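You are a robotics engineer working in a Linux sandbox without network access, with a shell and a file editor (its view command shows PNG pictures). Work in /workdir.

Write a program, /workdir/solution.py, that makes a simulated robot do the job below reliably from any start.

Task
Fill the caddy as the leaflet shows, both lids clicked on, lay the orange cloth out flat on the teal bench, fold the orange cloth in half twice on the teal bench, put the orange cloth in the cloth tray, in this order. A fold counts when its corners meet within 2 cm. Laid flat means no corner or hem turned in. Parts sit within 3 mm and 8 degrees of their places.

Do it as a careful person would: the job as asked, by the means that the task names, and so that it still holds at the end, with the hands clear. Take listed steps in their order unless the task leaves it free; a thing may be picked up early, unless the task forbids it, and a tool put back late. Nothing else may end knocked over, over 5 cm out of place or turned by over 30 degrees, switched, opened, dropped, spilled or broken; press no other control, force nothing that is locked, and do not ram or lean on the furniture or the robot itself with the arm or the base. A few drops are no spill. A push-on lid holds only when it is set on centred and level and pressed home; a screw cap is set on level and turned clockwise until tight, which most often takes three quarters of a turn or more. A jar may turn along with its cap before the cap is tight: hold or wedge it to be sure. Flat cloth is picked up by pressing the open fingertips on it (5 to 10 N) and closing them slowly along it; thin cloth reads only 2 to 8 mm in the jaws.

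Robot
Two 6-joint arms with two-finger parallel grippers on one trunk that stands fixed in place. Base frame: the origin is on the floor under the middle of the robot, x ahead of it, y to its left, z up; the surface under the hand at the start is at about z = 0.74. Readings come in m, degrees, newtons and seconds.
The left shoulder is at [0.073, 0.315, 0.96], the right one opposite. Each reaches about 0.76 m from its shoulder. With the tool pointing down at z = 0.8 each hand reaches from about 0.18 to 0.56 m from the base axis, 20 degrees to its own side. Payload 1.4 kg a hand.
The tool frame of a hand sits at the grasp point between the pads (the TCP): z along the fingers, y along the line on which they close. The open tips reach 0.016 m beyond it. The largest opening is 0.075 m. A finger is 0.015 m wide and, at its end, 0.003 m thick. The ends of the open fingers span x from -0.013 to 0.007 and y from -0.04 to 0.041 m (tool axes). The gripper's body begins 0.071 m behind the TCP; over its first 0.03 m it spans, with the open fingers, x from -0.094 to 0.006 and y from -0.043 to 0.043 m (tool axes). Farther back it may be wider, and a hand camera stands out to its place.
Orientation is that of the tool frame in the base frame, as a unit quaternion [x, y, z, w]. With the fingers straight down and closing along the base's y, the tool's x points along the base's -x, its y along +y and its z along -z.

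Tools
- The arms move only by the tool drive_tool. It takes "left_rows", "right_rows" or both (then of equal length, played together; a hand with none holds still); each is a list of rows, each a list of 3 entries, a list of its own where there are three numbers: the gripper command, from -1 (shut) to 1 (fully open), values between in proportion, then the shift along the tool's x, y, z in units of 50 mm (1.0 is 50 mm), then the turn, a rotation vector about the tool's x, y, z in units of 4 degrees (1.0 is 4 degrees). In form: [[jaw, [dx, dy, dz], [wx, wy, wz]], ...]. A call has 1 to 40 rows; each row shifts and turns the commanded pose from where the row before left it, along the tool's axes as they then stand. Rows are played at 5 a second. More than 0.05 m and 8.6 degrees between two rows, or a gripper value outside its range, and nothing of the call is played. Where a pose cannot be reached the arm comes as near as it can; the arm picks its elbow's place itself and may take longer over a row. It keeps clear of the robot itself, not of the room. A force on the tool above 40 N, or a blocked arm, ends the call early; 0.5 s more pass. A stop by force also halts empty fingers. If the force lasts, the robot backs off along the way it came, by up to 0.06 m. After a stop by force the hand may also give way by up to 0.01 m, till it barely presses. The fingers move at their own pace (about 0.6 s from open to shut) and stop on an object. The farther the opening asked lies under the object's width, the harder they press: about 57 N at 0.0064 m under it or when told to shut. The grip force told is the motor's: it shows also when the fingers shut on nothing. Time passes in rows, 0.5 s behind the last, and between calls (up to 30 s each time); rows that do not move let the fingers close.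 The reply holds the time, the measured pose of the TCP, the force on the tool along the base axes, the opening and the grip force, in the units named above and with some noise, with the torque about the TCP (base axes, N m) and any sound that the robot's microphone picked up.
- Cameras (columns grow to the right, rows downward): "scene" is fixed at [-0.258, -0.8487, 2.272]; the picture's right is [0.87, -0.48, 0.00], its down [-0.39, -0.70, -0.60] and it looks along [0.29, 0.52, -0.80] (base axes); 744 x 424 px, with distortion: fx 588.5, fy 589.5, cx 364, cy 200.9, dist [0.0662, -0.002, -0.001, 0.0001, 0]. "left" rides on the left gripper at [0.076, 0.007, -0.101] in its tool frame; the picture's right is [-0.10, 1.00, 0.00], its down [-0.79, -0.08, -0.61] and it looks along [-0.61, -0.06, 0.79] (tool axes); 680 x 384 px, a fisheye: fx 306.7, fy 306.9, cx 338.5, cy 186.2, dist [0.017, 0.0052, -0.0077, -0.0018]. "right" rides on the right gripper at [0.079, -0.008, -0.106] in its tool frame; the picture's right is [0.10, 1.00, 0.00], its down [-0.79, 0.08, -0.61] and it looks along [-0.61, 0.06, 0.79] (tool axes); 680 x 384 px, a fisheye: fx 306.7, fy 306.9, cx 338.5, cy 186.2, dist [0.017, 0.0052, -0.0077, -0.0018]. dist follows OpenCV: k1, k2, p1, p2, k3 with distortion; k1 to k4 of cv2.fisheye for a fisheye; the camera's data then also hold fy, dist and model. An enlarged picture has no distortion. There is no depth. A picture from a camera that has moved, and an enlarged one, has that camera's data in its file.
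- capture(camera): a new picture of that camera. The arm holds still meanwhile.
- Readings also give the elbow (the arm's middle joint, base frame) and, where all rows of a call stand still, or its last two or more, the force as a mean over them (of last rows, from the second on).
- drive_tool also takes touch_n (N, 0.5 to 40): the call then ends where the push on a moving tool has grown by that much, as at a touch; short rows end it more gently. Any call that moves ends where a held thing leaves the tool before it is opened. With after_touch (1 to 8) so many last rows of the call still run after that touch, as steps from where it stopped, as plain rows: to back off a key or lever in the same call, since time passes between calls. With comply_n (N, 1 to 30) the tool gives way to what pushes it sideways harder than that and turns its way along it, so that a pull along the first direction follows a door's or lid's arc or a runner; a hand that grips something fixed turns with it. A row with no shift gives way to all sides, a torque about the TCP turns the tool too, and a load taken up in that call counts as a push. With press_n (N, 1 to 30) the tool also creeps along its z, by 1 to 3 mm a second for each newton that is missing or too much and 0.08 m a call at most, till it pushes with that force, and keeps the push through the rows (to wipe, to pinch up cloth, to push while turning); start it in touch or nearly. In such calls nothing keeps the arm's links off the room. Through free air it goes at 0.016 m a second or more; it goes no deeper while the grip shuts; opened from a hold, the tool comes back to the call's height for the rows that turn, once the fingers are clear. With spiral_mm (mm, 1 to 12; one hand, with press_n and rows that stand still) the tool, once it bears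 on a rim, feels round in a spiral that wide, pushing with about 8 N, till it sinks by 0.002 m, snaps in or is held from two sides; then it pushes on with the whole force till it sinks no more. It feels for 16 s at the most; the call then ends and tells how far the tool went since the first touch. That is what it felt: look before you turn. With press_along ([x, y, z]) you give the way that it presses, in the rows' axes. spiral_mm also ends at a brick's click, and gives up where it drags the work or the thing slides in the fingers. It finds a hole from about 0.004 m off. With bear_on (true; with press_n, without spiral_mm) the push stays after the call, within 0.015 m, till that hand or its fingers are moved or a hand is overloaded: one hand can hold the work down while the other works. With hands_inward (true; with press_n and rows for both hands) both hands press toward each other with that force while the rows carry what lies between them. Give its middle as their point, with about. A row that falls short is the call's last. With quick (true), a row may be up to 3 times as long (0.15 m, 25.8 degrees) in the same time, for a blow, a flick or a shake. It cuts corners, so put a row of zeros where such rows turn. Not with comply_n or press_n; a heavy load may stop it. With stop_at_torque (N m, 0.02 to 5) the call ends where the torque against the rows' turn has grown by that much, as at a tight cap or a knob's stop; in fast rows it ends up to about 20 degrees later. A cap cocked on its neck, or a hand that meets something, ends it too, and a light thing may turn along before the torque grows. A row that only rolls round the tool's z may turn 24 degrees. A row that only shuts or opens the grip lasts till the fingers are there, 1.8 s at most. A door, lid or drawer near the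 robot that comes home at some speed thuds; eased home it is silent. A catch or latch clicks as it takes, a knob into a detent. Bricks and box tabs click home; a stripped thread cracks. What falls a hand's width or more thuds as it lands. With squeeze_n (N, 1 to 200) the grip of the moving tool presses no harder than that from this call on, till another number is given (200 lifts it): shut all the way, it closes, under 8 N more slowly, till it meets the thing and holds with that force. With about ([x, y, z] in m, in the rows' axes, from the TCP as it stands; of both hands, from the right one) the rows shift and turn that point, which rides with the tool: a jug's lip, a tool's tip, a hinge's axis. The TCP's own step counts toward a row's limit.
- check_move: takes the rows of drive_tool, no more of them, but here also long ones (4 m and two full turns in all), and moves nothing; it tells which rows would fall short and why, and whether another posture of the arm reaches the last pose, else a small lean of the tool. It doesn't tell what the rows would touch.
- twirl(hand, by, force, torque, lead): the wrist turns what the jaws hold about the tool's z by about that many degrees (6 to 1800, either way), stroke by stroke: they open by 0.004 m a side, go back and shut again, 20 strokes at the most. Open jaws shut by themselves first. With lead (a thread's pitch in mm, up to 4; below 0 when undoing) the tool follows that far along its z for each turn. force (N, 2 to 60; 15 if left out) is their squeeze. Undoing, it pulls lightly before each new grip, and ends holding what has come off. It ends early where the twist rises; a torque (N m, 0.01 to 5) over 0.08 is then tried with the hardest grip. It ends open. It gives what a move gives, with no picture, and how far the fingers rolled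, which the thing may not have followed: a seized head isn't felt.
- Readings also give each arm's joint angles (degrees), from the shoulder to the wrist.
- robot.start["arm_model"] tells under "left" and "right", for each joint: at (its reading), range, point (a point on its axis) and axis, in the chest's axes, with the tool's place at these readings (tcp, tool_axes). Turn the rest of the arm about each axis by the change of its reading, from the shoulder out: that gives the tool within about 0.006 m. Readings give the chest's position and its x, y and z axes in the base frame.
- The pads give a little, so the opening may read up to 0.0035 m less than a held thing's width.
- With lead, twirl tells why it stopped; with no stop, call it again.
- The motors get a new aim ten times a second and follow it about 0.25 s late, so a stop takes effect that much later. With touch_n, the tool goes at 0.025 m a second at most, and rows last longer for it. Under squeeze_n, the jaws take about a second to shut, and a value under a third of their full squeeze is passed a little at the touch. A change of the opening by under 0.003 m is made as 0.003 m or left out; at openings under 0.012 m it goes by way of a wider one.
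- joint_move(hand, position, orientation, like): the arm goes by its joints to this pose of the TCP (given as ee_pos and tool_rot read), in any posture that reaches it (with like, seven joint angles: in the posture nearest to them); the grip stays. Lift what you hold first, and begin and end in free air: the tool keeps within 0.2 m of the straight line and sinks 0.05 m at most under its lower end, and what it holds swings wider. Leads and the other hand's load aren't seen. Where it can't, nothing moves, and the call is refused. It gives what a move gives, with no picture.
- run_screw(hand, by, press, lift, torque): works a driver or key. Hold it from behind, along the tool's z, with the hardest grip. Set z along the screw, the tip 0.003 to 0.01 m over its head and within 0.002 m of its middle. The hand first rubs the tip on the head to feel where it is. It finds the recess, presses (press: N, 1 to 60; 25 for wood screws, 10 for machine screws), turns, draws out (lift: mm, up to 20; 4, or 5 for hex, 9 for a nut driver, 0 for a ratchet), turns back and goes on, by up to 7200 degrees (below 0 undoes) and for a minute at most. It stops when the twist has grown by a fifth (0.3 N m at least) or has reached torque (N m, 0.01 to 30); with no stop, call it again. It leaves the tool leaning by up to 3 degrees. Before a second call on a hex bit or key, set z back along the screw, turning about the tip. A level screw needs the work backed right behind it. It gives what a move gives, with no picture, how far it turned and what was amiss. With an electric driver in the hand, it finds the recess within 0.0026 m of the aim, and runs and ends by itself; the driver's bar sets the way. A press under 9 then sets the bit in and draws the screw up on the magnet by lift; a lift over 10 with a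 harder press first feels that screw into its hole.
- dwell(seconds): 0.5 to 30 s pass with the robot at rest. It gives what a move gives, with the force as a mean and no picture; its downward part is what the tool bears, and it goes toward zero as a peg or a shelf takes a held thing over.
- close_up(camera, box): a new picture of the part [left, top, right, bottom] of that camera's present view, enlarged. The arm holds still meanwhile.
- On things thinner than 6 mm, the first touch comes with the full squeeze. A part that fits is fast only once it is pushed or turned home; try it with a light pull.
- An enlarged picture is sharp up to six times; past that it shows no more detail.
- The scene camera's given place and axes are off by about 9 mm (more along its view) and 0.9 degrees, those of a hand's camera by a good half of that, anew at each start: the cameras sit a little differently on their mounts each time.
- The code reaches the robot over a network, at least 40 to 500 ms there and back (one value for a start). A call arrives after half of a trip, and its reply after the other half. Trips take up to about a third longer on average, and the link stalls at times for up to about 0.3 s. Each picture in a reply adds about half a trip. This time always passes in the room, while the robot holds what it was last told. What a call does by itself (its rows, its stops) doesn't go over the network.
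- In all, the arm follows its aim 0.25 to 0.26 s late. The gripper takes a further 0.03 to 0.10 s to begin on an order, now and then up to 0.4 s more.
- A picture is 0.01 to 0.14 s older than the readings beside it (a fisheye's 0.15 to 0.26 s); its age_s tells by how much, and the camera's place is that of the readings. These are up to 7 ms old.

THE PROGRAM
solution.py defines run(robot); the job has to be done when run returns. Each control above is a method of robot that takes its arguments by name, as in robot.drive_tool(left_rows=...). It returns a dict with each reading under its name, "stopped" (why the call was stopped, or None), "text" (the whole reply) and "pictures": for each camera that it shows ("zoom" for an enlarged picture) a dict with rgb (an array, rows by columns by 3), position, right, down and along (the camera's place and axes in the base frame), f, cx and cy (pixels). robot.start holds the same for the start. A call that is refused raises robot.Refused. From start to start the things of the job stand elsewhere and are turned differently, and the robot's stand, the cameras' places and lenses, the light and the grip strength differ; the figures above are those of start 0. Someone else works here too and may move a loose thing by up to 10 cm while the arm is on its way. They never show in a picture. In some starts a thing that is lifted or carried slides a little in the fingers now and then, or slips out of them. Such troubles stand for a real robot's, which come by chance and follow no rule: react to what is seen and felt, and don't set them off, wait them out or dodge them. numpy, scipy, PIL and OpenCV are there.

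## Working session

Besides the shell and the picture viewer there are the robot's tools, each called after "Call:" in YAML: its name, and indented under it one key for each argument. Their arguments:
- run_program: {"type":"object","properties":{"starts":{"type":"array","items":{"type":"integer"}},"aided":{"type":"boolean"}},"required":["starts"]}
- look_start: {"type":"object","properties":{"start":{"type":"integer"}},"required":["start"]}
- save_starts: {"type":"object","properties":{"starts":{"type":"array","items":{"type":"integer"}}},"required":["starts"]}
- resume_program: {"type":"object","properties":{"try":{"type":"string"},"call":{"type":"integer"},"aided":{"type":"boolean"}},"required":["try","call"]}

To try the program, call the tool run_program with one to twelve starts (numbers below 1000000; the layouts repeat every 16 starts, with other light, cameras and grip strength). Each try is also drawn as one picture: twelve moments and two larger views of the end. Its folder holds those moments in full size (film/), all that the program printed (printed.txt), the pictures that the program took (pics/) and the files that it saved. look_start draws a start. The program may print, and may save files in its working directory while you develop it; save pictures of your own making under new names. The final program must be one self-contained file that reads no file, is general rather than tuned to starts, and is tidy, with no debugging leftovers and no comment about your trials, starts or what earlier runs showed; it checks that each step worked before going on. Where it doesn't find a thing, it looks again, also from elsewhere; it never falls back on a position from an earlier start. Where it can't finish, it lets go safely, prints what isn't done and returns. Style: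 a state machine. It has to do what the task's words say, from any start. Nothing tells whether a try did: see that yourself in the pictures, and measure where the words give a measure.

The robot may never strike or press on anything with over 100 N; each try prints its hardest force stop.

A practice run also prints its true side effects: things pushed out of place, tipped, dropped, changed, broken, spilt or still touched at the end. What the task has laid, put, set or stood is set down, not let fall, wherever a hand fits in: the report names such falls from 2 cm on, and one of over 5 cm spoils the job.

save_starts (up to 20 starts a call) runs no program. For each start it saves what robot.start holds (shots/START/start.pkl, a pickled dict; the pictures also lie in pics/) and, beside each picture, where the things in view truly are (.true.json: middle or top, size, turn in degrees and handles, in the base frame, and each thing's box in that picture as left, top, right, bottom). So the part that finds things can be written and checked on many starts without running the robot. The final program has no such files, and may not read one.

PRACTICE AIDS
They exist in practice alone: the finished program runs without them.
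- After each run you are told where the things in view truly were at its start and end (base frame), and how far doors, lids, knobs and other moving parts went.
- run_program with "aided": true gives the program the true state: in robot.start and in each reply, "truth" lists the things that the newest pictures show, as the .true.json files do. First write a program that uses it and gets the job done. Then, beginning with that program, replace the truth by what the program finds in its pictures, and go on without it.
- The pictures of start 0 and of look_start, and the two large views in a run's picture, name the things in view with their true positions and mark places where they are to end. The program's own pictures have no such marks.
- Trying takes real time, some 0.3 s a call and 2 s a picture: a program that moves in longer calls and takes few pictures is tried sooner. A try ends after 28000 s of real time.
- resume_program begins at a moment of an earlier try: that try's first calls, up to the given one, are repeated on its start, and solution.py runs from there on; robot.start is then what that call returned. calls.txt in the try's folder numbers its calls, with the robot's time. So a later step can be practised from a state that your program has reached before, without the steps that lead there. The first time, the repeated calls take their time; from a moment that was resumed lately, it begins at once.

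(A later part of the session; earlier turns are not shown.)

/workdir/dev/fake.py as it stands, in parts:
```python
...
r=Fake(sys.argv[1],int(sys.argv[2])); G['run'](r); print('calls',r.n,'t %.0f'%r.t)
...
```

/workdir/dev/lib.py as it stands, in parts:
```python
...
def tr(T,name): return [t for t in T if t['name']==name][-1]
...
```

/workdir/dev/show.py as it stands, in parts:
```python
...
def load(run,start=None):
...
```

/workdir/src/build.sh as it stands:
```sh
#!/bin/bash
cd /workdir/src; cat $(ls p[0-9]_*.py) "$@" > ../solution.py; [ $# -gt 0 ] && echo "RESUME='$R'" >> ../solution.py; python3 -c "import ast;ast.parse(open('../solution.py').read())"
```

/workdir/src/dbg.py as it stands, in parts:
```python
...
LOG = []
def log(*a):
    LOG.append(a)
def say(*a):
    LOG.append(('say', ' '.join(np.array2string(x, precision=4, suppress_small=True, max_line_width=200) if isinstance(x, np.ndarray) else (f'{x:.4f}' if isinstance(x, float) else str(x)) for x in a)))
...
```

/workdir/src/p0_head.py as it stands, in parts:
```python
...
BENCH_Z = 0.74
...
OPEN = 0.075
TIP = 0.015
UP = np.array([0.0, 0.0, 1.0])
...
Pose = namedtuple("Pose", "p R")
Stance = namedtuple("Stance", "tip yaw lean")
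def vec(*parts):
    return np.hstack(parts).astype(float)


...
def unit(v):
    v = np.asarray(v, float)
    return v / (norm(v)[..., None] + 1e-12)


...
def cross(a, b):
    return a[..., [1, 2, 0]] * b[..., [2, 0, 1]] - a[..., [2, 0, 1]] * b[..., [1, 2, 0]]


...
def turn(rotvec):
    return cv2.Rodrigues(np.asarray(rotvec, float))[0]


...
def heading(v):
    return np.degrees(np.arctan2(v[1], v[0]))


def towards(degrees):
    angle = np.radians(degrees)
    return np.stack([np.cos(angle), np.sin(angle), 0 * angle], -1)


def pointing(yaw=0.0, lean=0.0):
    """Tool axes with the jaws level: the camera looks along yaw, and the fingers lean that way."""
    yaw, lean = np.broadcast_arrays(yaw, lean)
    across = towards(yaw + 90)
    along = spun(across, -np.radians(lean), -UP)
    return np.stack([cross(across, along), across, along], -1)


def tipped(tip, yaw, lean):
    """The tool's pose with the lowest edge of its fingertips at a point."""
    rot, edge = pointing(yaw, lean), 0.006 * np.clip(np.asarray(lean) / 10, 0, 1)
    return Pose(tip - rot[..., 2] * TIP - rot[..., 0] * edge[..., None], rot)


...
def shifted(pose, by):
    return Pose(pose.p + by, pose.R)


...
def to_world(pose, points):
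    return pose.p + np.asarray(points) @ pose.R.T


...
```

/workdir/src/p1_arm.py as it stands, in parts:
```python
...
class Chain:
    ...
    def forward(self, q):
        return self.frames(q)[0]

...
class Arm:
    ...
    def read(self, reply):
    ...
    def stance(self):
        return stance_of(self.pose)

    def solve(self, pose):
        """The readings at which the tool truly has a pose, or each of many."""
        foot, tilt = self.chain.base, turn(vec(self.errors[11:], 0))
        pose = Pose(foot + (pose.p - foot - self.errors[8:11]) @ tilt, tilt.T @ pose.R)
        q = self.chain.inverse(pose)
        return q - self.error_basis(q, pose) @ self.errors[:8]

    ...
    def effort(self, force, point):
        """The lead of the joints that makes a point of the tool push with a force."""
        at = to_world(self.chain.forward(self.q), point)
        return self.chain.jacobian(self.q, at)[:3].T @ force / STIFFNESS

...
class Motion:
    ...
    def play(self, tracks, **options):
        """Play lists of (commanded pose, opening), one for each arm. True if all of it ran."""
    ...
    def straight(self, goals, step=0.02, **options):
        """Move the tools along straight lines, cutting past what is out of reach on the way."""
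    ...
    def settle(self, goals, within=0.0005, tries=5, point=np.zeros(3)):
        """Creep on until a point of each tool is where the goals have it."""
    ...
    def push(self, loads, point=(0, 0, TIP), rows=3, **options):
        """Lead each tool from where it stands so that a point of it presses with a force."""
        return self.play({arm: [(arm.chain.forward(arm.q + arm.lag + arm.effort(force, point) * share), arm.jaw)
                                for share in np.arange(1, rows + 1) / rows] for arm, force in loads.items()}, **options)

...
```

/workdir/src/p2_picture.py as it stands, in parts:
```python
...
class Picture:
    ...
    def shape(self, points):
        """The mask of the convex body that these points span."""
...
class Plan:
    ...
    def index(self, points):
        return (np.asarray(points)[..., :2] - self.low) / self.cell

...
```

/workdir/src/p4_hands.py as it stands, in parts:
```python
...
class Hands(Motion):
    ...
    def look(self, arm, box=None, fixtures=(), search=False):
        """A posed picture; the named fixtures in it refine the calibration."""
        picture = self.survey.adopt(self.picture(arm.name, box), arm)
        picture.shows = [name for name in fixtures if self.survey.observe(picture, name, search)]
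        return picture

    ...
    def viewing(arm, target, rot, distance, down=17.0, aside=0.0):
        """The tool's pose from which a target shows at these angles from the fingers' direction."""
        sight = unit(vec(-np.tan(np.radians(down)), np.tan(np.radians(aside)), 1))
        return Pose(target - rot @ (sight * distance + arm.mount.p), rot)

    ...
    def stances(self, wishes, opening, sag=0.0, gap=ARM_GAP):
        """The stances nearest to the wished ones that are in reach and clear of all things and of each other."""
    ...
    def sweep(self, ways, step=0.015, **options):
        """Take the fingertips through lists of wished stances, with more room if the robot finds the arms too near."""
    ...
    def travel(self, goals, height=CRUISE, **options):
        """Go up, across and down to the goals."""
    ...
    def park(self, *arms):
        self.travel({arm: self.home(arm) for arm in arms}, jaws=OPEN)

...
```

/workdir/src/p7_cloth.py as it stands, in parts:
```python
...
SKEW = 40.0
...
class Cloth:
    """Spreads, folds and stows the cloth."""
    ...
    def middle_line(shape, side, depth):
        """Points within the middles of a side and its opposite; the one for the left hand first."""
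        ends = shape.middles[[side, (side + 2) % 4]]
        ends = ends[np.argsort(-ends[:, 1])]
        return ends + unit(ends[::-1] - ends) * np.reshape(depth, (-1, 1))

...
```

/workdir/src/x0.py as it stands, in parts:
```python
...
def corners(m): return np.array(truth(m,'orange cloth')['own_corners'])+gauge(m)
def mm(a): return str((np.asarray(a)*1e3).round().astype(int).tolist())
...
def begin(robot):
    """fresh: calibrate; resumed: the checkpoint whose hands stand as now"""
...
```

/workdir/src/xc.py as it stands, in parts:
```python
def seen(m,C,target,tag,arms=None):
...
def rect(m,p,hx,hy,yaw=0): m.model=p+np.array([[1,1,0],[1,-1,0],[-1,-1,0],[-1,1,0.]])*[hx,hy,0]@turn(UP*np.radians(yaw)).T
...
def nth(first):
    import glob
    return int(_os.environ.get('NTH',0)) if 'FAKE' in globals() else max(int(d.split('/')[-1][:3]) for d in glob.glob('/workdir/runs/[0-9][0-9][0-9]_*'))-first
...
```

```bash
cd /workdir/src; cat dbg.py x0.py xc.py x5.py; cat ../dev/show.py ../dev/fv.py ../dev/dry.sh; head -c 1500 ../dev/lib.py
```

```text
import pickle as _pk, time as _tm, os as _os, traceback as _tb
LOG = []
def log(*a):
    LOG.append(a)
def say(*a):
    LOG.append(('say', ' '.join(np.array2string(x, precision=4, suppress_small=True, max_line_width=200) if isinstance(x, np.ndarray) else (f'{x:.4f}' if isinstance(x, float) else str(x)) for x in a)))
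def dump():
    _pk.dump(LOG, open('log.pkl', 'wb'))
    open('say.txt', 'w').write('\n'.join(e[1] for e in LOG if e[0] == 'say')+'\n')
_call = Motion.call
def _logged(self, control, **arguments):
    r = _call(self, control, **arguments)
    self.calls = getattr(self, 'calls', 0) + 1
    if r.get('truth'): self.truth = {**getattr(self,'truth',{}), **{t['name']: t for t in r['truth'] if 'centre' in t or 'bench' in t['name']}}
    LOG.append(('call', self.calls, control, arguments, r))
    return r
Motion.call = _logged
_look = Hands.look
def _looked(self, arm, *a, **k):
    p = _look(self, arm, *a, **k)
    LOG.append(('look', self.calls, arm.name, tuple(p.pose), tuple(p.tool), p.opening, self.survey.state.copy()))
    return p
Hands.look = _looked
def truth(m, name):
    return {**{t['name']: t for t in m.robot.start.get('truth', []) if 'centre' in t or 'bench' in t['name']}, **getattr(m, 'truth', {})}[name]
def gauge(m):
    if 'centre' not in truth(m,'cloth tray'): m.truth['cloth tray']['centre']=m.truth['cloth tray']['top']
    return vec((m.survey.pose_of('caddy').p[:2] - truth(m, 'cleaning caddy')['centre'][:2] + m.survey.pose_of('tray').p[:2] - truth(m, 'cloth tray')['centre'][:2]) / 2, 0)
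class _P(_pk.Pickler):
    def persistent_id(self, o):
        if o is _ROBOT[0]: return 'robot'
        if isinstance(o, type) and globals().get(o.__name__) is o and o.__module__ == __name__: return 'class:' + o.__name__
class _U(_pk.Unpickler):
    def persistent_load(self, i): return _ROBOT[0] if i == 'robot' else globals()[i[6:]]
_ROBOT = [None]
def checkpoint(m, obj=None, tag=''):
    say('checkpoint', m.calls, tag, 't=%.0f' % m.reply.get('time_s',0))
    reply, m.reply = m.reply, {k: v for k, v in m.reply.items() if k != 'pictures'}
    _P(open('ck%d.pkl' % m.calls, 'wb')).dump(obj or m); m.reply = reply
def restore(path):
    o = _U(open(path, 'rb')).load(); m = getattr(o, 'hands', o)
    for a in m.arms.values(): a.__dict__.setdefault('astray', False); a.chain=Chain(_ROBOT[0].start['arm_model'][a.name], np.array(_ROBOT[0].start['chest position'])) if 'FAKE' in globals() else a.chain
    return o
def guarded(robot, work):
    _ROBOT[0] = robot
    try: work(robot)
    except Exception as e: say("EXC",repr(e),[(f.name,f.lineno) for f in _tb.extract_tb(e.__traceback__)][1:]); print("EXC",repr(e)[:150])
    finally: dump()
def run(robot): guarded(robot, work)
def corners(m): return np.array(truth(m,'orange cloth')['own_corners'])+gauge(m)
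def mm(a): return str((np.asarray(a)*1e3).round().astype(int).tolist())
def tell(m,tag):
    t=truth(m,'orange cloth'); say(tag,m.calls,'open',t['lies_open'],'top',t['top_z'],mm(corners(m)))
def _js(s):
    import json; return json.load(open(f'/workdir/shots/{s}/pics/000_scene.true.json'))['things']
def layout(robot):
    if 'FAKE' in globals(): return FAKE
    def key(T): return np.array([t for t in T if t['name']=='orange cloth'][0]['own_corners'])
    k=int(np.argmin([np.abs(key(_js(s))-key(robot.start['truth'])).sum() for s in range(16)]))
    base=_pk.load(open(f'/workdir/shots/{k}/start.pkl','rb'))['pictures']['scene']
    return k+16*int(norm(np.array(base['position'])-robot.start['pictures']['scene']['position'])>1e-3)
def begin(robot):
    """fresh: calibrate; resumed: the checkpoint whose hands stand as now"""
    import glob
    if 'FAKE' in globals():
        m=restore(glob.glob('/workdir/runs/018_start%d/ck*.pkl'%(FAKE%16))[0]); m.posts={}; m.variant=FAKE; m.stage=0
        for a in m.arms.values(): a.told=a.chain.forward(a.q)
        return m
    if RESUME: return restore('/workdir/runs/%s.pkl'%RESUME)
    m=Hands(robot); m.variant=layout(robot); m.stage=0; m.calibrate()
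    m.truth={**{t['name']:t for t in robot.start['truth'] if 'centre' in t},**m.truth}; checkpoint(m); return m
def seen(m,C,target,tag,arms=None):
    if 'FAKE' in globals():
        try: C.see(target,arms)
        except Trouble as e:
            if 'not found' not in str(e) and 'not clear' not in str(e): raise
        q=corners(m) if tag=='heap' else m.model
        if tag=='heap': q=np.array(truth(m,'orange cloth')['corners'])
        d=q-q.mean(0); q=q[np.argsort(np.arctan2(d[:,1],d[:,0]))]
        return Shape(np.vstack([np.linspace(q[i-1],q[i],100) for i in range(4)])[:,:2])
    s=C.see(target,arms); t=truth(m,'orange cloth'); c=corners(m)
    log('see',m.calls,tag,s.outline[:,:2],s.tips[:,:2],c); d=np.sort(norm(c[:,None]-c[None])[np.triu_indices(4,1)])
    say(tag,m.calls,'open',t['lies_open'],'top',t['top_z'],'A%.2f'%(s.area/CLOTH**2),'len',mm(s.lengths),'span',mm(s.spans),'miss',mm(norm(s.tips[:,None,:2]-c[None,:,:2]).min(1)),'gaps',mm(d[:2] if 'fold1' in tag else d[-2:] if tag[0]!='r' else d[:1]))
    return s
def rect(m,p,hx,hy,yaw=0): m.model=p+np.array([[1,1,0],[1,-1,0],[-1,-1,0],[-1,1,0.]])*[hx,hy,0]@turn(UP*np.radians(yaw)).T
_pinch=Cloth.pinch
def _p(self,spots,*a,**k):
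    try: _pinch(self,spots,*a,**k)
    finally: say('  pinch',self.hands.calls,*['%s %.0f/%.0f/%.0f w%.1f %s'%(a.name[0],y,*a.stance[1:],a.width*1e3,mm(a.stance.tip-p)) for a,(p,y) in spots.items()])
Cloth.pinch=_p
_rel=Cloth.release
def _r(self,arms,*a,**k):
    say('  drop',self.hands.calls,*['%s %.0f/%.0f w%.1f %s'%(a.name[0],*a.stance[1:],a.width*1e3,mm(a.stance.tip)) for a in arms]); _rel(self,arms,*a,**k)
Cloth.release=_r
def film(m,arms):
    if 'FAKE' not in globals():
        for a in arms: m.look(a)
def stow(m,C,s,style):
    R=m.right; tray=C.tray.p; m.park(m.left)
    if style=='C': p=s.within(s.tips[1],.028); way=heading(s.tips[1]-s.centre)%360; ahead=.08
    if style=='K': p=s.within(s.tips[1],.035); way=heading(s.tips[1]-s.centre)%360; ahead=.072
    if style=='E': way=heading(s.middles[1]-s.centre)%360; p=s.middles[1]-towards(way)*.018; ahead=.058
    last=270 if style=='E' else 225; off=-180 if style!='E' else -270
    C.pinch({R:(p,way+off)},.06); end=tray+towards(last)*(ahead+.008); gate=end-towards(last)*.27
    stops=[(p+towards(way)*.01+UP*.015,way)]
    if style!='E': stops+=[((p+gate)/2+UP*.02,way),(gate+UP*.03,way)]
    else: stops+=[(gate+UP*.03,last)]
    stops+=[(gate+towards(last)*.04+UP*.045,last),(end-towards(last)*.1+UP*.045,last),(end-towards(last)*.02+UP*.025,last),(end+UP*.018,last)]
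    m.sweep({R:[Stance(q,w+off,0) for q,w in stops]},.012,rest=1); C.release((R,)); rect(m,tray,.075,.075)
def nth(first):
    import glob
    return int(_os.environ.get('NTH',0)) if 'FAKE' in globals() else max(int(d.split('/')[-1][:3]) for d in glob.glob('/workdir/runs/[0-9][0-9][0-9]_*'))-first
def scene(m,p,half=45,tag=''):
    if 'FAKE' in globals(): return
    if not hasattr(m,'eye'): m.eye=m.picture('scene'); m.eye.__dict__={k:v for k,v in m.eye.__dict__.items() if k in('pose','focal','centre','fisheye','dist')}
    u=m.eye.project(p); log('zoom',m.calls,tag,m.picture('scene',[*(u-half),*(u+half)]).rgb)

VAR=[dict(opening=.04,depths=(0.,.016),flips=(-90,0),dip=5,force=7),dict(opening=.045,depths=(0.008,.016),flips=(-90,0),dip=9,force=9)]
def work(robot):
    m=begin(robot); C=Cloth(m); c=vec(.42,-.0,.74); rect(m,c,.15,.075,SKEW); v=VAR[nth(30)]; say(v)
    s=seen(m,C,c,'fold1')
    c=C.fold_twice(s,**v); rect(m,c,.075,.075); s=seen(m,C,c,'fold2'); checkpoint(m)
from lib import *
def load(run,start=None):
    d=glob.glob('/workdir/runs/%03d_start%s'%(run,'*' if start is None else start))[0]
    LOG=pickle.load(open(d+'/log.pkl','rb')); calls={e[1]:e for e in LOG if e[0]=='call'}; P={}
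    for e in LOG:
        if e[0]=='look':
            r=calls[e[1]][4]; p=Picture(list(r['pictures'].values())[0]); p.pose=Pose(*e[3]); p.tool=Pose(*e[4]); p.opening=e[5]; p.state=e[6]; p.hand=e[2]; p.truth={t['name']:t for t in r.get('truth',[])}
            p.unmasked=p.clear.copy()
            for pts in finger_points(p.opening,.002):
                for part in (pts[:18],pts[9:]): p.hide(to_world(p.tool,part))
            p.hide(to_world(p.tool, block([-0.1, -0.06, -0.13], [0.007, 0.06, -0.061], 6)))
            P[e[1]]=p
    return LOG,calls,P
if __name__=='__main__':
    LOG,calls,P=load(int(sys.argv[1]),sys.argv[2]); ims=[]
    for n,p in P.items():
        im=bgr(p); im[p.clear==0]//=2; sv=Survey([]); sv.state=p.state
        for name in FIXTURES:
            po=sv.pose_of(name); dots(im,p.project(placed(po,box_outline(FIXTURES[name],to_local(po,p.pose.p))).points),(0,0,255))
        cv2.putText(im,str(n),(5,28),0,1,(0,255,255),2); ims.append(im)
    sheet(ims,4,450)
from show import *
import sys,os
W=int(sys.argv[2]); ims=[]; tags=sys.argv[3].split(',')
for run in map(int,sys.argv[1].split(',')):
  for d in sorted(glob.glob('/workdir/runs/%03d_start*'%run),key=lambda s:int(s.split('start')[1])):
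    s=d.split('start')[1]
    if len(sys.argv)>4 and s not in sys.argv[4].split(','): continue
    LOG,calls,P=load(run,s)
    for e in LOG:
        if e[0]=='see' and any(e[2].startswith(t) for t in tags):
            n=e[1]; c=(e[4].min(0)+e[4].max(0))/2; h=.19 if np.ptp(e[4],axis=0).max()>.24 else .13; pl=Plan(c-h,c+h,2*h/W); ps=[P[k] for k in range(n-4,n+1) if k in P and P[k].tool.p[2]>.88]
            vs=[p.read(p.rgb,pl.pixels(p,.742)) for p in ps]; w=[p.read(p.clear,pl.pixels(p,.742))>.99 for p in ps]; im=vs[0]
            for i,v in zip(vs[1:],w[1:]): im=np.where(v[...,None],i,im)
            im=np.uint8(im)[...,::-1].copy()
            for i,q in enumerate(e[5]): u=pl.index(q); cv2.circle(im,(int(u[1]),int(u[0])),3,[(255,0,0),(0,255,0),(0,0,0),(255,255,255)][i],1)
            im=im[::-1,::-1][:W,:W].copy(); cv2.putText(im,f'{s} {e[2]} {n}',(3,12),0,.42,(0,255,255),1); ims.append(im)
k=int(os.environ.get("N",1400//W)); ims+=[ims[0]*0]*(-len(ims)%k); cv2.imwrite('/workdir/v/a.png',np.vstack([np.hstack(ims[i:i+k]) for i in range(0,len(ims),k)]))
for k in "$@"; do b=$((k%16)); n=$(ls ../runs/018_start$b/ck* | grep -o 'ck[0-9]*' | tr -d ck); echo "== $k"; K=$k python3 fake.py 018_start$b $n v | grep -E "${G:-EXC|calls|UNRE|pinch}" | cut -c1-${W:-60} | awk '{printf "%s | ", $0} END {print ""}'; done
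import glob,pickle,sys,time
for f in sorted(glob.glob('/workdir/src/p[0-9]_*.py')): exec(compile(open(f).read(),f,'exec'))
np.set_printoptions(precision=2,suppress=True,linewidth=190)
from sheet import sheet
def tr(T,name): return [t for t in T if t['name']==name][-1]
def bgr(p,k=1): return cv2.resize(p.rgb[...,::-1],None,fx=k,fy=k,interpolation=cv2.INTER_CUBIC)
def dots(im,px,c=(0,255,0),k=1,r=1):
    for u in px:
        if np.abs(u).max()<1e4: cv2.circle(im,(int(((u[0]+.5)*k-.5)*8),int(((u[1]+.5)*k-.5)*8)),r*8,c,-1,cv2.LINE_AA,3)
```

```bash
cd /workdir; cat runs/028_start20/say.txt | cut -c1-200; cat runs/030_start20/say.txt runs/031_start20/say.txt | cut -c1-200; grep -h " top " runs/024_start*/say.txt | awk '{print $4,$6}' | sort -k2 | head -5; python3 - <<'E'
import json
T=json.load(open('shots/0/pics/000_scene.true.json'))
for t in T['things']: print({k:v for k,v in t.items() if k!='box'})
E
```

```text
nth 2 /workdir/runs/028_start20
r9 92 open 0.9600 top 0.7550 A0.98 len [295, 302, 310, 307] span [215, 217, 210, 210] miss [4, 9, 3, 8] gaps [295]
  pinch 101 l 89/83/-0 w2.2 [1, -1, 1] r 89/89/0 w2.2 [-3, 0, -2]
  drop 103 l 16/27 w2.2 [573, 29, 752] r 40/0 w2.2 [366, -147, 751]
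fold1 112 open 0.5000 top 0.7560 A0.51 len [154, 315, 151, 310] span [170, 182, 173, 171] miss [3, 149, 152, 3] gaps [3, 13]
checkpoint 112  t=0
  pinch 123 l 40/52/-0 w1.6 [8, -6, 2] r 130/118/29 w1.7 [-6, -1, 1]
  drop 126 l 12/-1 w1.4 [296, 58, 751] r 72/33 w1.7 [299, -61, 755]
fold2 135 open 0.3200 top 0.7750 A0.32 len [148, 229, 228, 156] span [125, 101, 110, 107] miss [124, 177, 81, 7] gaps [123, 132]
checkpoint 135  t=0
  pinch 145 r 12/12/0 w3.1 [-1, 10, 0]
  drop 146 r -0/0 w3.0 [385, -417, 759]
tray 153 open 0.3300 top 0.7810 A0.32 len [157, 249, 224, 138] span [124, 107, 114, 96] miss [120, 194, 71, 7] gaps [143, 148]
{'opening': 0.04, 'depths': (0.0, 0.016), 'flips': (-90, 0), 'dip': 5, 'force': 7}
fold1 118 open 0.5000 top 0.7560 A0.51 len [152, 315, 153, 310] span [170, 180, 175, 168] miss [5, 149, 153, 4] gaps [3, 13]
  pinch 127 l 40/52/-1 w5.6 [-2, 1, 1] r 130/118/28 w1.7 [-3, -2, -2]
EXC Trouble('a move was stopped: stopped in row 5 (left hand): the held thing left the tool; the commanded pose is now the measured one') [('work', 1418), ('fold_twice', 1292), ('fold', 1271), ('hoist
{'opening': 0.045, 'depths': (0.008, 0.016), 'flips': (-90, 0), 'dip': 9, 'force': 9}
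fold1 118 open 0.5000 top 0.7560 A0.51 len [152, 314, 153, 310] span [169, 180, 175, 169] miss [6, 150, 153, 4] gaps [3, 13]
  pinch 126 l 40/52/-2 w0.0 [-11, 8, 0] r 130/118/33 w1.7 [-2, -1, -3]
EXC Trouble('the cloth is not in the fingers') [('work', 1418), ('fold_twice', 1292), ('fold', 1267), ('_p', 1384), ('pinch', 1216), ('check_hold', 1221)]
0.5000 0.7530
0.9300 0.7550
0.9300 0.7550
0.9600 0.7550
0.8300 0.7570
{'name': 'blue pump dispenser', 'centre': [0.301, 0.291, 0.777], 'size': [0.044, 0.044, 0.075], 'yaw': 115.0, 'tilt': 0, 'foot_top_z': [0.74, 0.815]}
{'name': 'white swab tube', 'centre': [0.367, 0.352, 0.779], 'size': [0.026, 0.026, 0.079], 'yaw': 116.0, 'tilt': 0, 'foot_top_z': [0.74, 0.819]}
{'name': 'yellow cleaner dropper', 'centre': [0.385, 0.423, 0.785], 'size': [0.03, 0.03, 0.09], 'yaw': -160.0, 'tilt': 0, 'foot_top_z': [0.74, 0.83]}
{'name': 'red dust blower', 'centre': [0.371, 0.285, 0.79], 'size': [0.042, 0.042, 0.1], 'yaw': 88.0, 'tilt': 0, 'foot_top_z': [0.74, 0.84]}
{'name': 'steel dispenser lid', 'centre': [0.235, 0.328, 0.747], 'size': [0.034, 0.034, 0.015], 'yaw': -95.0, 'tilt': 0, 'foot_top_z': [0.74, 0.755]}
{'name': 'green tube lid', 'centre': [0.36, 0.19, 0.747], 'size': [0.027, 0.027, 0.015], 'yaw': -172.0, 'tilt': 0, 'foot_top_z': [0.74, 0.755]}
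{'name': 'orange cloth', 'centre': [0.378, -0.047, 0.756], 'corners': [[0.438, 0.027, 0.743], [0.263, 0.033, 0.743], [0.265, -0.105, 0.749], [0.478, -0.084, 0.759]], 'top_z': 0.797, 'own_corners': [[0.403, -0.012, 0.741], [0.451, -0.062, 0.741], [0.28, -0.117, 0.741], [0.263, 0.033, 0.743]], 'lies_open': 0.31}
{'name': 'teal bench', 'top': [0.49, 0.1, 0.74], 'size': [1.26, 0.59], 'yaw': -90.0}
{'name': 'cloth tray', 'top': [0.385, -0.3, 0.744], 'size': [0.223, 0.223], 'yaw': -90.0}
{'name': 'cleaning caddy', 'centre': [0.485, 0.36, 0.753], 'size': [0.21, 0.074, 0.026], 'yaw': -90.0, 'tilt': 0, 'foot_top_z': [0.74, 0.766]}
{'name': 'cloth tray', 'centre': [0.385, -0.3, 0.752], 'size': [0.235, 0.235, 0.025], 'yaw': -90.0, 'tilt': 0, 'foot_top_z': [0.74, 0.765]}
```

```bash
cd /workdir/src; cat > x6.py <<'E'

def gather(m,arm,edge,inward,yaw,opening,outside,h0,h1,force,lead,cap=16,sweep=1.0):
    inner=edge+inward*(opening-outside)
    st=m.stances({arm:Stance(inner-inward*opening/2+UP*.001,yaw,0)},opening,sag=.03)[arm]
    def at(jaw,h):
        dip=min(np.arctan2(h,jaw),np.radians(cap)); c=inner-inward*(jaw/2+(1-sweep)*(opening-jaw)/2)+UP*((jaw/2+.003)*np.sin(dip))
        lv=tipped(c,st.yaw,st.lean); r=turn(cross(UP,-inward)*dip); return Pose(c+r@(lv.p-c),r@lv.R)
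    g=at(opening,h0); m.travel({arm:shifted(g,UP*.08)},.86,jaws=opening); hv={arm:shifted(g,UP*.012)}
    m.straight(hv,.012,rest=1); m.settle(hv,.001,3); m.straight({arm:g},.004); m.push({arm:-force*UP})
    def rep(t):
        P=arm.pose; o=to_world(P,[[0,arm.width/2,TIP],[0,-arm.width/2,TIP]]); o=o[np.argsort(o@inward)]
        say(t,'w%.1f'%(arm.width*1e3),'in',((o-edge)@inward*1e3).round(1),'z',((o[:,2]-BENCH_Z)*1e3).round(1))
    rep('down'); base=arm.q+arm.lag-arm.solve(g); jaws=np.arange(opening-.004,.003,-.004); tr=[]
    for k,j in enumerate(jaws):
        f=min((k+1)/4,1); tr.append((arm.chain.forward(arm.solve(at(j,h0+(h1-h0)*f))+base+arm.effort(inward*lead*f,(0,0,TIP))),j))
    n=len(tr)//2; m.play({arm:tr[:n]}); rep('half'); m.look(m.right,[240,60,440,260]); m.play({arm:tr[n:]+[(tr[-1][0],0.)]*3}); rep('shut'); m.look(m.right,[240,60,440,260])
VAR=[(.06,.008,.004,.005,5,2),(.06,.008,.003,.003,5,2),(.06,.008,.005,.005,3,0),(.05,.008,.004,.004,8,3)]
def work(robot):
    m=begin(robot); C=Cloth(m); c=vec(.42,-.0,.74); rect(m,c,.15,.075,SKEW); v=VAR[nth(32)]; say(v)
    s=seen(m,C,c,'fold1'); c0=corners(m)
    side=int(np.argmax(s.lengths[:2]+s.lengths[2:])); e=C.middle_line(s,side,0); inward=unit(e[1]-e[0])
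    m.park(m.left); m.travel({m.right:m.viewing(m.right,e[0]+inward*.02,pointing(30,35),.26,down=32)},jaws=OPEN)
    gather(m,m.left,e[0],inward,heading(-inward)-90,*v)
    try: m.sweep({m.left:[m.left.stance._replace(tip=m.left.stance.tip+UP*.06)]},.012,rest=1)
    except Trouble as t: say(t)
    m.look(m.right,[220,30,460,270]); d=corners(m)-c0; say('w%.1f'%(m.left.width*1e3),mm(d@towards(SKEW)),mm(d@inward)); print(LOG[-1][1])
E
cat > ../dev/lv.py <<'E'
from lib import *
ims=[]; n=int(sys.argv[2]); W=int(sys.argv[3])
for run in map(int,sys.argv[1].split(',')):
  for d in sorted(glob.glob('/workdir/runs/%03d_start*'%run)):
    L=[e for e in pickle.load(open(d+'/log.pkl','rb')) if e[0]=='call' and e[4].get('pictures')][-n:]
    for e in L:
        im=list(e[4]['pictures'].values())[0]['rgb'][...,::-1]; im=cv2.resize(im,(W,W*im.shape[0]//im.shape[1]),interpolation=cv2.INTER_AREA); o=np.zeros((W,W,3),np.uint8); o[:len(im)]=im[:W]; cv2.putText(o,f'{run} {e[1]}',(3,12),0,.42,(0,255,255),1); ims.append(o)
import os
k=int(os.environ.get("N",n)); ims+=[ims[0]*0]*(-len(ims)%k); cv2.imwrite('/workdir/v/a.png',np.vstack([np.hstack(ims[i:i+k]) for i in range(0,len(ims),k)]))
E
R=028_start20/ck112 ./build.sh dbg.py x0.py xc.py x6.py; cd ../dev; cat fake.py | head -70; ls ../runs | tail -3
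```

```text
"""kinematic dry run: python3 fake.py RUN_START CALL"""
import sys,pickle,os,numpy as np,copy
from scipy.spatial.transform import Rotation as Ro
G={'__name__':'sol','FAKE':int(os.environ.get('K',0))}; exec(compile(open('/workdir/solution.py').read(),'solution.py','exec'),G)
class Fake:
    class Refused(Exception): pass
    def __init__(s,run,call):
        LOG=pickle.load(open(f'/workdir/runs/{run}/log.pkl','rb')); C=[e for e in LOG if e[0]=='call' and e[1]<=call]
        st=pickle.load(open('/workdir/shots/%d/start.pkl'%(int(run.split('start')[1])%16),'rb'))
        s.start={**st,**[e[4] for e in C if 'left_ee_pos' in e[4]][-1]}; s.start['pictures']=st['pictures']; s.t=0; s.n=0
        s.arms={n:G['Arm'](n,st) for n in ('left','right')}
        for a in s.arms.values(): a.read(s.start); a.told=a.chain.forward(a.q)
        s.truth=[t for e in C for t in e[4].get('truth',[])]
    def reply(s,**k):
        s.n+=1; r={'time_s':s.t,'stopped':None,'text':'','pictures':{},'truth':s.truth}
        for n,a in s.arms.items():
            p=a.chain.forward(a.q); q=np.zeros(7); q[G['JOINTS']]=np.degrees(a.q)
            r.update({n+'_ee_pos':p.p,n+'_tool_rot':Ro.from_matrix(p.R).as_quat(),n+'_joint angles':q,n+'_width':max(a.jaw,.002),n+'_finger_force':0,n+'_force':np.zeros(3),n+'_torque':np.zeros(3)})
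        r.update(k); return r
    def drive_tool(s,**k):
        for n,a in s.arms.items():
            rows=k.get(n+'_rows') or []
            for j,d,w in rows:
                a.told=G['Pose'](a.told.p+a.told.R@np.array(d)*.05,a.told.R@G['turn'](np.radians(w)*4)); a.jaw=(j+1)/2*.075
                q=a.chain.inverse(a.told)
                if a.chain.room(q)<-.01: print('UNREACHABLE',s.n,n,a.told.p)
                else: a.q=a.q+np.sign(q-a.q)*np.maximum(np.abs(q-a.q)-a.drag[1],0)
            if rows: dt=len(rows)*.2
        s.t+=dt+.8; return s.reply()
    def joint_move(s,hand,position,orientation,like=None):
        a=s.arms[hand]; a.told=G['Pose'](np.array(position),Ro.from_quat(orientation).as_matrix()); return s.reply()
    def dwell(s,seconds): s.t+=seconds; return s.reply()
    def pic(s,camera):
        d=dict(s.start['pictures'][camera])
        if camera in s.arms:
            a=s.arms[camera]; t=a.chain.forward(a.q); R=t.R@a.mount.R
            d.update(position=t.p+t.R@a.mount.p,right=R[:,0],down=R[:,1],along=R[:,2])
        return d
    def capture(s,camera): return s.reply(pictures={camera:s.pic(camera)})
    def close_up(s,camera,box): return s.reply(pictures={'zoom':s.pic(camera)})
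os.makedirs('/tmp/fake',exist_ok=True); os.chdir('/tmp/fake')
r=Fake(sys.argv[1],int(sys.argv[2])); G['run'](r); print('calls',r.n,'t %.0f'%r.t)
if len(sys.argv)>3: print(open('say.txt').read())
029_start20
030_start20
031_start20
```

```bash
cd /workdir/dev; K=4 python3 fake.py 028_start20 112 v | cut -c1-200
```

```text
UNREACHABLE 6 left [-0.0363321   0.14486319  0.99130391]
UNREACHABLE 6 left [-0.05224267  0.17211954  0.98516492]
UNREACHABLE 6 left [-0.06815325  0.19937591  0.97902593]
UNREACHABLE 6 left [-0.08406382  0.22663226  0.97288694]
UNREACHABLE 6 left [-0.09997439  0.25388862  0.96674795]
UNREACHABLE 6 left [-0.09246404  0.23012667  0.97048114]
UNREACHABLE 7 right [-0.01144599 -0.14526958  0.98930284]
UNREACHABLE 7 right [-0.02424018 -0.16936112  0.98409899]
UNREACHABLE 7 right [-0.03703436 -0.19345266  0.97889513]
UNREACHABLE 7 right [-0.04982854 -0.2175442   0.97369127]
UNREACHABLE 7 right [-0.06262273 -0.24163574  0.96848741]
UNREACHABLE 7 right [-0.07541691 -0.26572729  0.96328355]
UNREACHABLE 7 right [-0.06747905 -0.2417321   0.96693088]
UNREACHABLE 7 right [-0.05948548 -0.22458669  0.96978367]
UNREACHABLE 7 right [-0.05149191 -0.20744129  0.97263647]
UNREACHABLE 7 right [-0.04119428 -0.19164207  0.97556513]
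UNREACHABLE 7 right [-0.03089665 -0.17584285  0.9784938 ]
UNREACHABLE 7 right [-0.01840368 -0.16161483  0.98144781]
UNREACHABLE 7 right [-0.00591071 -0.14738682  0.98440181]
UNREACHABLE 7 right [ 0.00850095 -0.13510497  0.98729622]
UNREACHABLE 9 right [-0.04818738 -0.07888581  0.92997334]
UNREACHABLE 9 right [-0.04969256 -0.11031856  0.92289624]
UNREACHABLE 9 right [-0.05119774 -0.1417513   0.91581914]
UNREACHABLE 9 right [-0.05270291 -0.17318405  0.90874203]
UNREACHABLE 9 right [-0.05420809 -0.2046168   0.90166493]
UNREACHABLE 9 right [-0.05571327 -0.23604954  0.89458782]
UNREACHABLE 9 right [-0.05721845 -0.26748229  0.88751071]
UNREACHABLE 9 right [-0.05872363 -0.29891503  0.88043361]
UNREACHABLE 9 right [-0.06022881 -0.33034778  0.8733565 ]
UNREACHABLE 9 right [-0.06173399 -0.36178053  0.86627939]
UNREACHABLE 9 right [-0.06237042 -0.34519363  0.86257883]
UNREACHABLE 9 right [-0.05962279 -0.3225278   0.85697123]
UNREACHABLE 9 right [-0.05401513 -0.29978272  0.84298973]
UNREACHABLE 9 right [-0.0512987  -0.27734164  0.83758812]
UNREACHABLE 9 right [-0.04937805 -0.25477448  0.83212023]
UNREACHABLE 9 right [-0.04686124 -0.23235299  0.82682993]
UNREACHABLE 9 right [-0.04464711 -0.20983377  0.82147673]
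UNREACHABLE 9 right [-0.05537506 -0.18470205  0.82694537]
UNREACHABLE 9 right [-0.05018679 -0.15588172  0.82295254]
UNREACHABLE 9 right [-0.04772289 -0.13261199  0.81770892]
w2.0 [0, 0, 0, 0] [0, 0, 0, 0]
calls 26 t 90
(0.06, 0.008, 0.004, 0.005, 5, 2)
down w60.0 in [-114.  -103.7] z [-0.1  4.3]
half w32.0 in [-95.  -89.7] z [0.8 6. ]
shut w2.0 in [-93.9 -93.6] z [-4.1 -3.5]
the left hand finds no room at [ 0.017 -0.109  0.764]
w2.0 [0, 0, 0, 0] [0, 0, 0, 0]
```

Call:
resume_program:
  try: "028_start20"
  call: 112
  aided: true

```text
start 20: the program ran to its end; ended at 283 s after 17 calls; force stops 0; side effects: none; picture: runs/032_start20/film.png
truly, at the start (base frame, m): blue pump dispenser middle [0.353, 0.221, 0.777], turned -99.0 degrees; white swab tube middle [0.337, 0.405, 0.779], turned -62.0 degrees; yellow cleaner dropper middle [0.336, 0.497, 0.785], turned -129.0 degrees; red dust blower middle [0.235, 0.38, 0.79], turned -4.0 degrees; steel dispenser lid middle [0.251, 0.295, 0.747], turned -146.0 degrees; green tube lid middle [0.488, 0.452, 0.747], turned 153.0 degrees; orange cloth middle [0.409, -0.073, 0.757], its own corners [[0.433, -0.067, 0.741], [0.447, -0.13, 0.74], [0.293, -0.056, 0.741], [0.367, 0.072, 0.742]], 31% lying open; teal bench top [0.49, 0.05, 0.74], turned -90.0 degrees; cloth tray top [0.385, -0.35, 0.744], turned -90.0 degrees; cleaning caddy middle [0.485, 0.31, 0.753], turned -90.0 degrees; leaflet middle [0.649, 0.372, 0.873], turned -93.0 degrees; cloth tray middle [0.385, -0.35, 0.752], turned -90.0 degrees
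truly, at the end (base frame, m): blue pump dispenser middle [0.353, 0.221, 0.777], turned -99.0 degrees; white swab tube middle [0.337, 0.405, 0.779], turned -62.0 degrees; yellow cleaner dropper middle [0.336, 0.497, 0.785], turned -129.0 degrees; red dust blower middle [0.235, 0.38, 0.79], turned -4.0 degrees; steel dispenser lid middle [0.251, 0.295, 0.747], turned -146.0 degrees; green tube lid middle [0.488, 0.452, 0.747], turned 153.0 degrees; orange cloth middle [0.436, -0.005, 0.742], its own corners [[0.512, 0.15, 0.745], [0.511, 0.147, 0.744], [0.277, -0.054, 0.745], [0.267, -0.046, 0.743]], 50% lying open; teal bench top [0.49, 0.05, 0.74], turned -90.0 degrees; cloth tray top [0.385, -0.35, 0.744], turned -90.0 degrees; cleaning caddy middle [0.485, 0.31, 0.753], turned -90.0 degrees; cloth tray middle [0.385, -0.35, 0.752], turned -90.0 degrees; leaflet middle [0.649, 0.372, 0.873], turned -93.0 degrees
EXC Trouble('a move was stopped: out of reach')
```

```bash
cd /workdir/dev; cat ../runs/032*/say.txt | cut -c1-200; python3 lv.py 32 3 400
```

```text
(0.06, 0.008, 0.004, 0.005, 5, 2)
fold1 118 open 0.5000 top 0.7560 A0.51 len [152, 314, 153, 310] span [169, 180, 175, 169] miss [6, 150, 153, 4] gaps [3, 13]
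EXC Trouble('a move was stopped: out of reach') [('work', 1434), ('travel', 1036)]
```

```bash
cd /workdir/src; sed -i 's/pointing(30,35),.26,down=32/pointing(75,25),.30,down=32/; s/nth(32)/nth(33)/' x6.py; R=028_start20/ck112 ./build.sh dbg.py x0.py xc.py x6.py; cd ../dev; K=4 python3 fake.py 028_start20 112 v | cut -c1-200 | tail
```

```text
UNREACHABLE 9 right [-0.02213724 -0.13723316  0.86702504]
w2.0 [0, 0, 0, 0] [0, 0, 0, 0]
calls 26 t 90
(0.06, 0.008, 0.004, 0.005, 5, 2)
down w60.0 in [-114.  -103.7] z [-0.1  4.3]
half w32.0 in [-95.  -89.7] z [0.8 6. ]
shut w2.0 in [-93.9 -93.6] z [-4.1 -3.5]
the left hand finds no room at [ 0.017 -0.109  0.764]
w2.0 [0, 0, 0, 0] [0, 0, 0, 0]
```

```bash
cd /workdir/dev; G="." W=90 bash dry.sh 4 | cut -c1-900
```

```text
== 4
w2.0 [0, 0, 0, 0] [0, 0, 0, 0] | calls 21 t 38 | (0.06, 0.008, 0.004, 0.005, 5, 2) | down w60.0 in [-18.2  41.7] z [-10.6  -8.8] | half w32.0 in [20.  51.6] z [-17.8 -13. ] | shut w2.0 in [41.8 43.7] z [-19.3 -18.8] | w2.0 [0, 0, 0, 0] [0, 0, 0, 0] | 
```

Call:
resume_program:
  try: "028_start20"
  call: 112
  aided: true

```text
start 20: the program ran to its end; ended at 299 s after 24 calls; force stops 0; side effects: wiping cloth is still touched; picture: runs/033_start20/film.png
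truly, at the start (base frame, m): blue pump dispenser middle [0.353, 0.221, 0.777], turned -99.0 degrees; white swab tube middle [0.337, 0.405, 0.779], turned -62.0 degrees; yellow cleaner dropper middle [0.336, 0.497, 0.785], turned -129.0 degrees; red dust blower middle [0.235, 0.38, 0.79], turned -4.0 degrees; steel dispenser lid middle [0.251, 0.295, 0.747], turned -146.0 degrees; green tube lid middle [0.488, 0.452, 0.747], turned 153.0 degrees; orange cloth middle [0.409, -0.073, 0.757], its own corners [[0.433, -0.067, 0.741], [0.447, -0.13, 0.74], [0.293, -0.056, 0.741], [0.367, 0.072, 0.742]], 31% lying open; teal bench top [0.49, 0.05, 0.74], turned -90.0 degrees; cloth tray top [0.385, -0.35, 0.744], turned -90.0 degrees; cleaning caddy middle [0.485, 0.31, 0.753], turned -90.0 degrees; leaflet middle [0.649, 0.372, 0.873], turned -93.0 degrees; cloth tray middle [0.385, -0.35, 0.752], turned -90.0 degrees
truly, at the end (base frame, m): blue pump dispenser middle [0.353, 0.221, 0.777], turned -99.0 degrees; yellow cleaner dropper middle [0.336, 0.497, 0.785], turned -129.0 degrees; steel dispenser lid middle [0.251, 0.295, 0.747], turned -146.0 degrees; green tube lid middle [0.488, 0.452, 0.747], turned 153.0 degrees; orange cloth middle [0.437, -0.006, 0.751], its own corners [[0.477, 0.144, 0.741], [0.502, 0.138, 0.742], [0.284, -0.047, 0.741], [0.283, -0.017, 0.741]], 45% lying open; teal bench top [0.49, 0.05, 0.74], turned -90.0 degrees; cloth tray top [0.385, -0.35, 0.744], turned -90.0 degrees; cloth tray middle [0.385, -0.35, 0.752], turned -90.0 degrees; cleaning caddy middle [0.485, 0.31, 0.753], turned -90.0 degrees; leaflet middle [0.649, 0.372, 0.873], turned -93.0 degrees
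w2.2 [-31, -13, 10, 31] [-18, 1, -1, -12]
```

```bash
cd /workdir/dev; cat ../runs/033*/say.txt | cut -c1-200; python3 lv.py 33 3 400
```

```text
(0.06, 0.008, 0.004, 0.005, 5, 2)
fold1 118 open 0.5000 top 0.7560 A0.51 len [152, 315, 153, 310] span [170, 180, 175, 168] miss [5, 149, 153, 4] gaps [3, 13]
down w59.5 in [-9.4 50. ] z [-0.9  3. ]
half w30.4 in [-2.  28.4] z [0.6 2.5]
shut w2.6 in [39.6 42.1] z [0.8 1.5]
w2.2 [-31, -13, 10, 31] [-18, 1, -1, -12]
```

View /workdir/v/a.png

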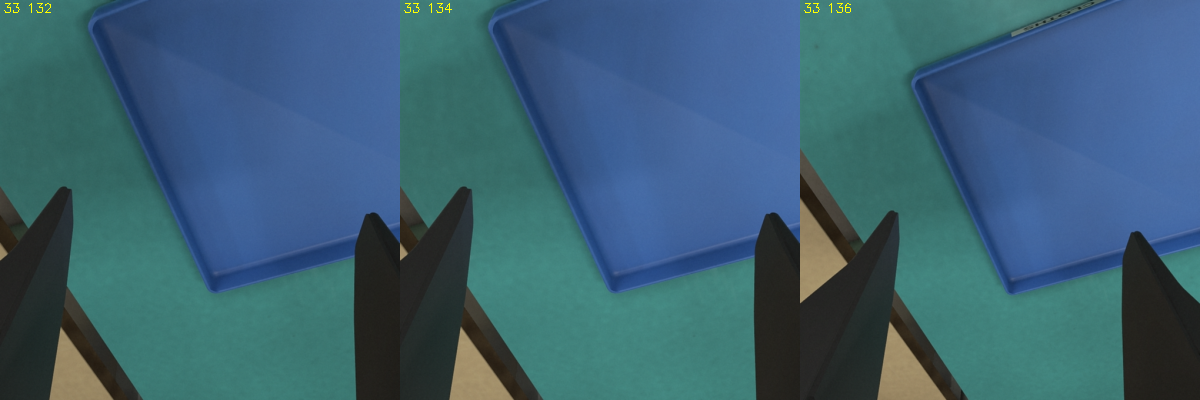

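```bash
cd /workdir/src; python3 - <<'E'
s=open('x6.py').read()
a=s.index("    n=len(tr)//2"); b=s.index("VAR=")
s=s[:a]+"""    tr+=[(tr[-1][0],0.)]*3; n=(len(tr)-3)//4
    for part in (tr[:n],tr[n:2*n],tr[2*n:3*n],tr[3*n:]): m.play({arm:part}); rep('.'); m.look(arm,BOX)
BOX=[255,85,425,215]
"""+s[b:]
s=s.replace("m.park(m.left); m.travel({m.right:m.viewing(m.right,e[0]+inward*.02,pointing(75,25),.30,down=32)},jaws=OPEN)","m.park(m.right)").replace("m.look(m.right,[220,30,460,270])","m.look(m.left,[200,30,480,250])").replace('nth(33)','nth(34)')
s=s.replace("VAR=[(.06,.008,.004,.005,5,2),","VAR=[(.06,.008,.004,.005,5,2),")
open('x6.py','w').write(s)
E
R=028_start20/ck112 ./build.sh dbg.py x0.py xc.py x6.py; cd ../dev;  G="EXC|UNR|calls" W=90 bash dry.sh 4 | cut -c1-900
```

```text
== 4
calls 22 t 32 | 
```

Call:
resume_program:
  try: "028_start20"
  call: 112
  aided: true

```text
start 20: the program ran to its end; ended at 289 s after 25 calls; force stops 0; side effects: wiping cloth is still touched; picture: runs/034_start20/film.png
truly, at the start (base frame, m): blue pump dispenser middle [0.353, 0.221, 0.777], turned -99.0 degrees; white swab tube middle [0.337, 0.405, 0.779], turned -62.0 degrees; yellow cleaner dropper middle [0.336, 0.497, 0.785], turned -129.0 degrees; red dust blower middle [0.235, 0.38, 0.79], turned -4.0 degrees; steel dispenser lid middle [0.251, 0.295, 0.747], turned -146.0 degrees; green tube lid middle [0.488, 0.452, 0.747], turned 153.0 degrees; orange cloth middle [0.409, -0.073, 0.757], its own corners [[0.433, -0.067, 0.741], [0.447, -0.13, 0.74], [0.293, -0.056, 0.741], [0.367, 0.072, 0.742]], 31% lying open; teal bench top [0.49, 0.05, 0.74], turned -90.0 degrees; cloth tray top [0.385, -0.35, 0.744], turned -90.0 degrees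; cleaning caddy middle [0.485, 0.31, 0.753], turned -90.0 degrees; leaflet middle [0.649, 0.372, 0.873], turned -93.0 degrees; cloth tray middle [0.385, -0.35, 0.752], turned -90.0 degrees
truly, at the end (base frame, m): blue pump dispenser middle [0.353, 0.221, 0.777], turned -99.0 degrees; yellow cleaner dropper middle [0.336, 0.497, 0.785], turned -129.0 degrees; steel dispenser lid middle [0.251, 0.295, 0.747], turned -146.0 degrees; green tube lid middle [0.488, 0.452, 0.747], turned 153.0 degrees; orange cloth middle [0.438, -0.006, 0.751], its own corners [[0.477, 0.143, 0.741], [0.504, 0.14, 0.745], [0.285, -0.047, 0.741], [0.284, -0.017, 0.741]], 45% lying open; teal bench top [0.49, 0.05, 0.74], turned -90.0 degrees; cloth tray top [0.385, -0.35, 0.744], turned -90.0 degrees; cloth tray middle [0.385, -0.35, 0.752], turned -90.0 degrees; cleaning caddy middle [0.485, 0.31, 0.753], turned -90.0 degrees; leaflet middle [0.649, 0.372, 0.873], turned -93.0 degrees
w1.8 [-31, -10, 11, 32] [-17, 1, 0, -11]
```

Call:
resume_program:
  try: "028_start20"
  call: 112
  aided: true

```text
start 20: the program ran to its end; ended at 286 s after 23 calls; force stops 0; side effects: wiping cloth is still touched; picture: runs/035_start20/film.png
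truly, at the start (base frame, m): blue pump dispenser middle [0.353, 0.221, 0.777], turned -99.0 degrees; white swab tube middle [0.337, 0.405, 0.779], turned -62.0 degrees; yellow cleaner dropper middle [0.336, 0.497, 0.785], turned -129.0 degrees; red dust blower middle [0.235, 0.38, 0.79], turned -4.0 degrees; steel dispenser lid middle [0.251, 0.295, 0.747], turned -146.0 degrees; green tube lid middle [0.488, 0.452, 0.747], turned 153.0 degrees; orange cloth middle [0.409, -0.073, 0.757], its own corners [[0.433, -0.067, 0.741], [0.447, -0.13, 0.74], [0.293, -0.056, 0.741], [0.367, 0.072, 0.742]], 31% lying open; teal bench top [0.49, 0.05, 0.74], turned -90.0 degrees; cloth tray top [0.385, -0.35, 0.744], turned -90.0 degrees; cleaning caddy middle [0.485, 0.31, 0.753], turned -90.0 degrees; leaflet middle [0.649, 0.372, 0.873], turned -93.0 degrees; cloth tray middle [0.385, -0.35, 0.752], turned -90.0 degrees
truly, at the end (base frame, m): blue pump dispenser middle [0.353, 0.221, 0.777], turned -99.0 degrees; yellow cleaner dropper middle [0.336, 0.497, 0.785], turned -129.0 degrees; steel dispenser lid middle [0.251, 0.295, 0.747], turned -146.0 degrees; green tube lid middle [0.488, 0.452, 0.747], turned 153.0 degrees; orange cloth middle [0.424, 0.011, 0.761], its own corners [[0.45, 0.139, 0.741], [0.466, 0.141, 0.742], [0.28, -0.028, 0.741], [0.281, 0.0, 0.741]], 39% lying open; teal bench top [0.49, 0.05, 0.74], turned -90.0 degrees; cloth tray top [0.385, -0.35, 0.744], turned -90.0 degrees; cloth tray middle [0.385, -0.35, 0.752], turned -90.0 degrees; cleaning caddy middle [0.485, 0.31, 0.753], turned -90.0 degrees; leaflet middle [0.649, 0.372, 0.873], turned -93.0 degrees
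w3.2 [-55, -38, 19, 40] [-31, -24, -18, -26]
```

```bash
cd /workdir/dev; cat ../runs/03[45]*/say.txt | grep -v fold1 | cut -c1-200; python3 lv.py 34,35 5 300
```

```text
(0.06, 0.008, 0.004, 0.005, 5, 2)
down w59.6 in [-7.3 52.1] z [-0.6  3.5]
. w48.5 in [-4.5 43.9] z [-0.5  2.4]
. w34.3 in [-4.  30.3] z [0.8 2.6]
. w23.0 in [ 4.3 27.2] z [-0.2  2.2]
. w1.8 in [39.2 41. ] z [0.9 1.3]
w1.8 [-31, -10, 11, 32] [-17, 1, 0, -11]
(0.06, 0.008, 0.003, 0.003, 5, 2)
down w59.6 in [-8.  51.5] z [-0.9  2.1]
. w48.8 in [-6.2 42.6] z [-1.   0.7]
. w34.3 in [ 4.9 39.1] z [-0.8  0.8]
. w23.2 in [15.2 38.3] z [-0.6  0.9]
. w6.7 in [24.9 31.4] z [-0.1  1.2]
w3.2 [-55, -38, 19, 40] [-31, -24, -18, -26]
```

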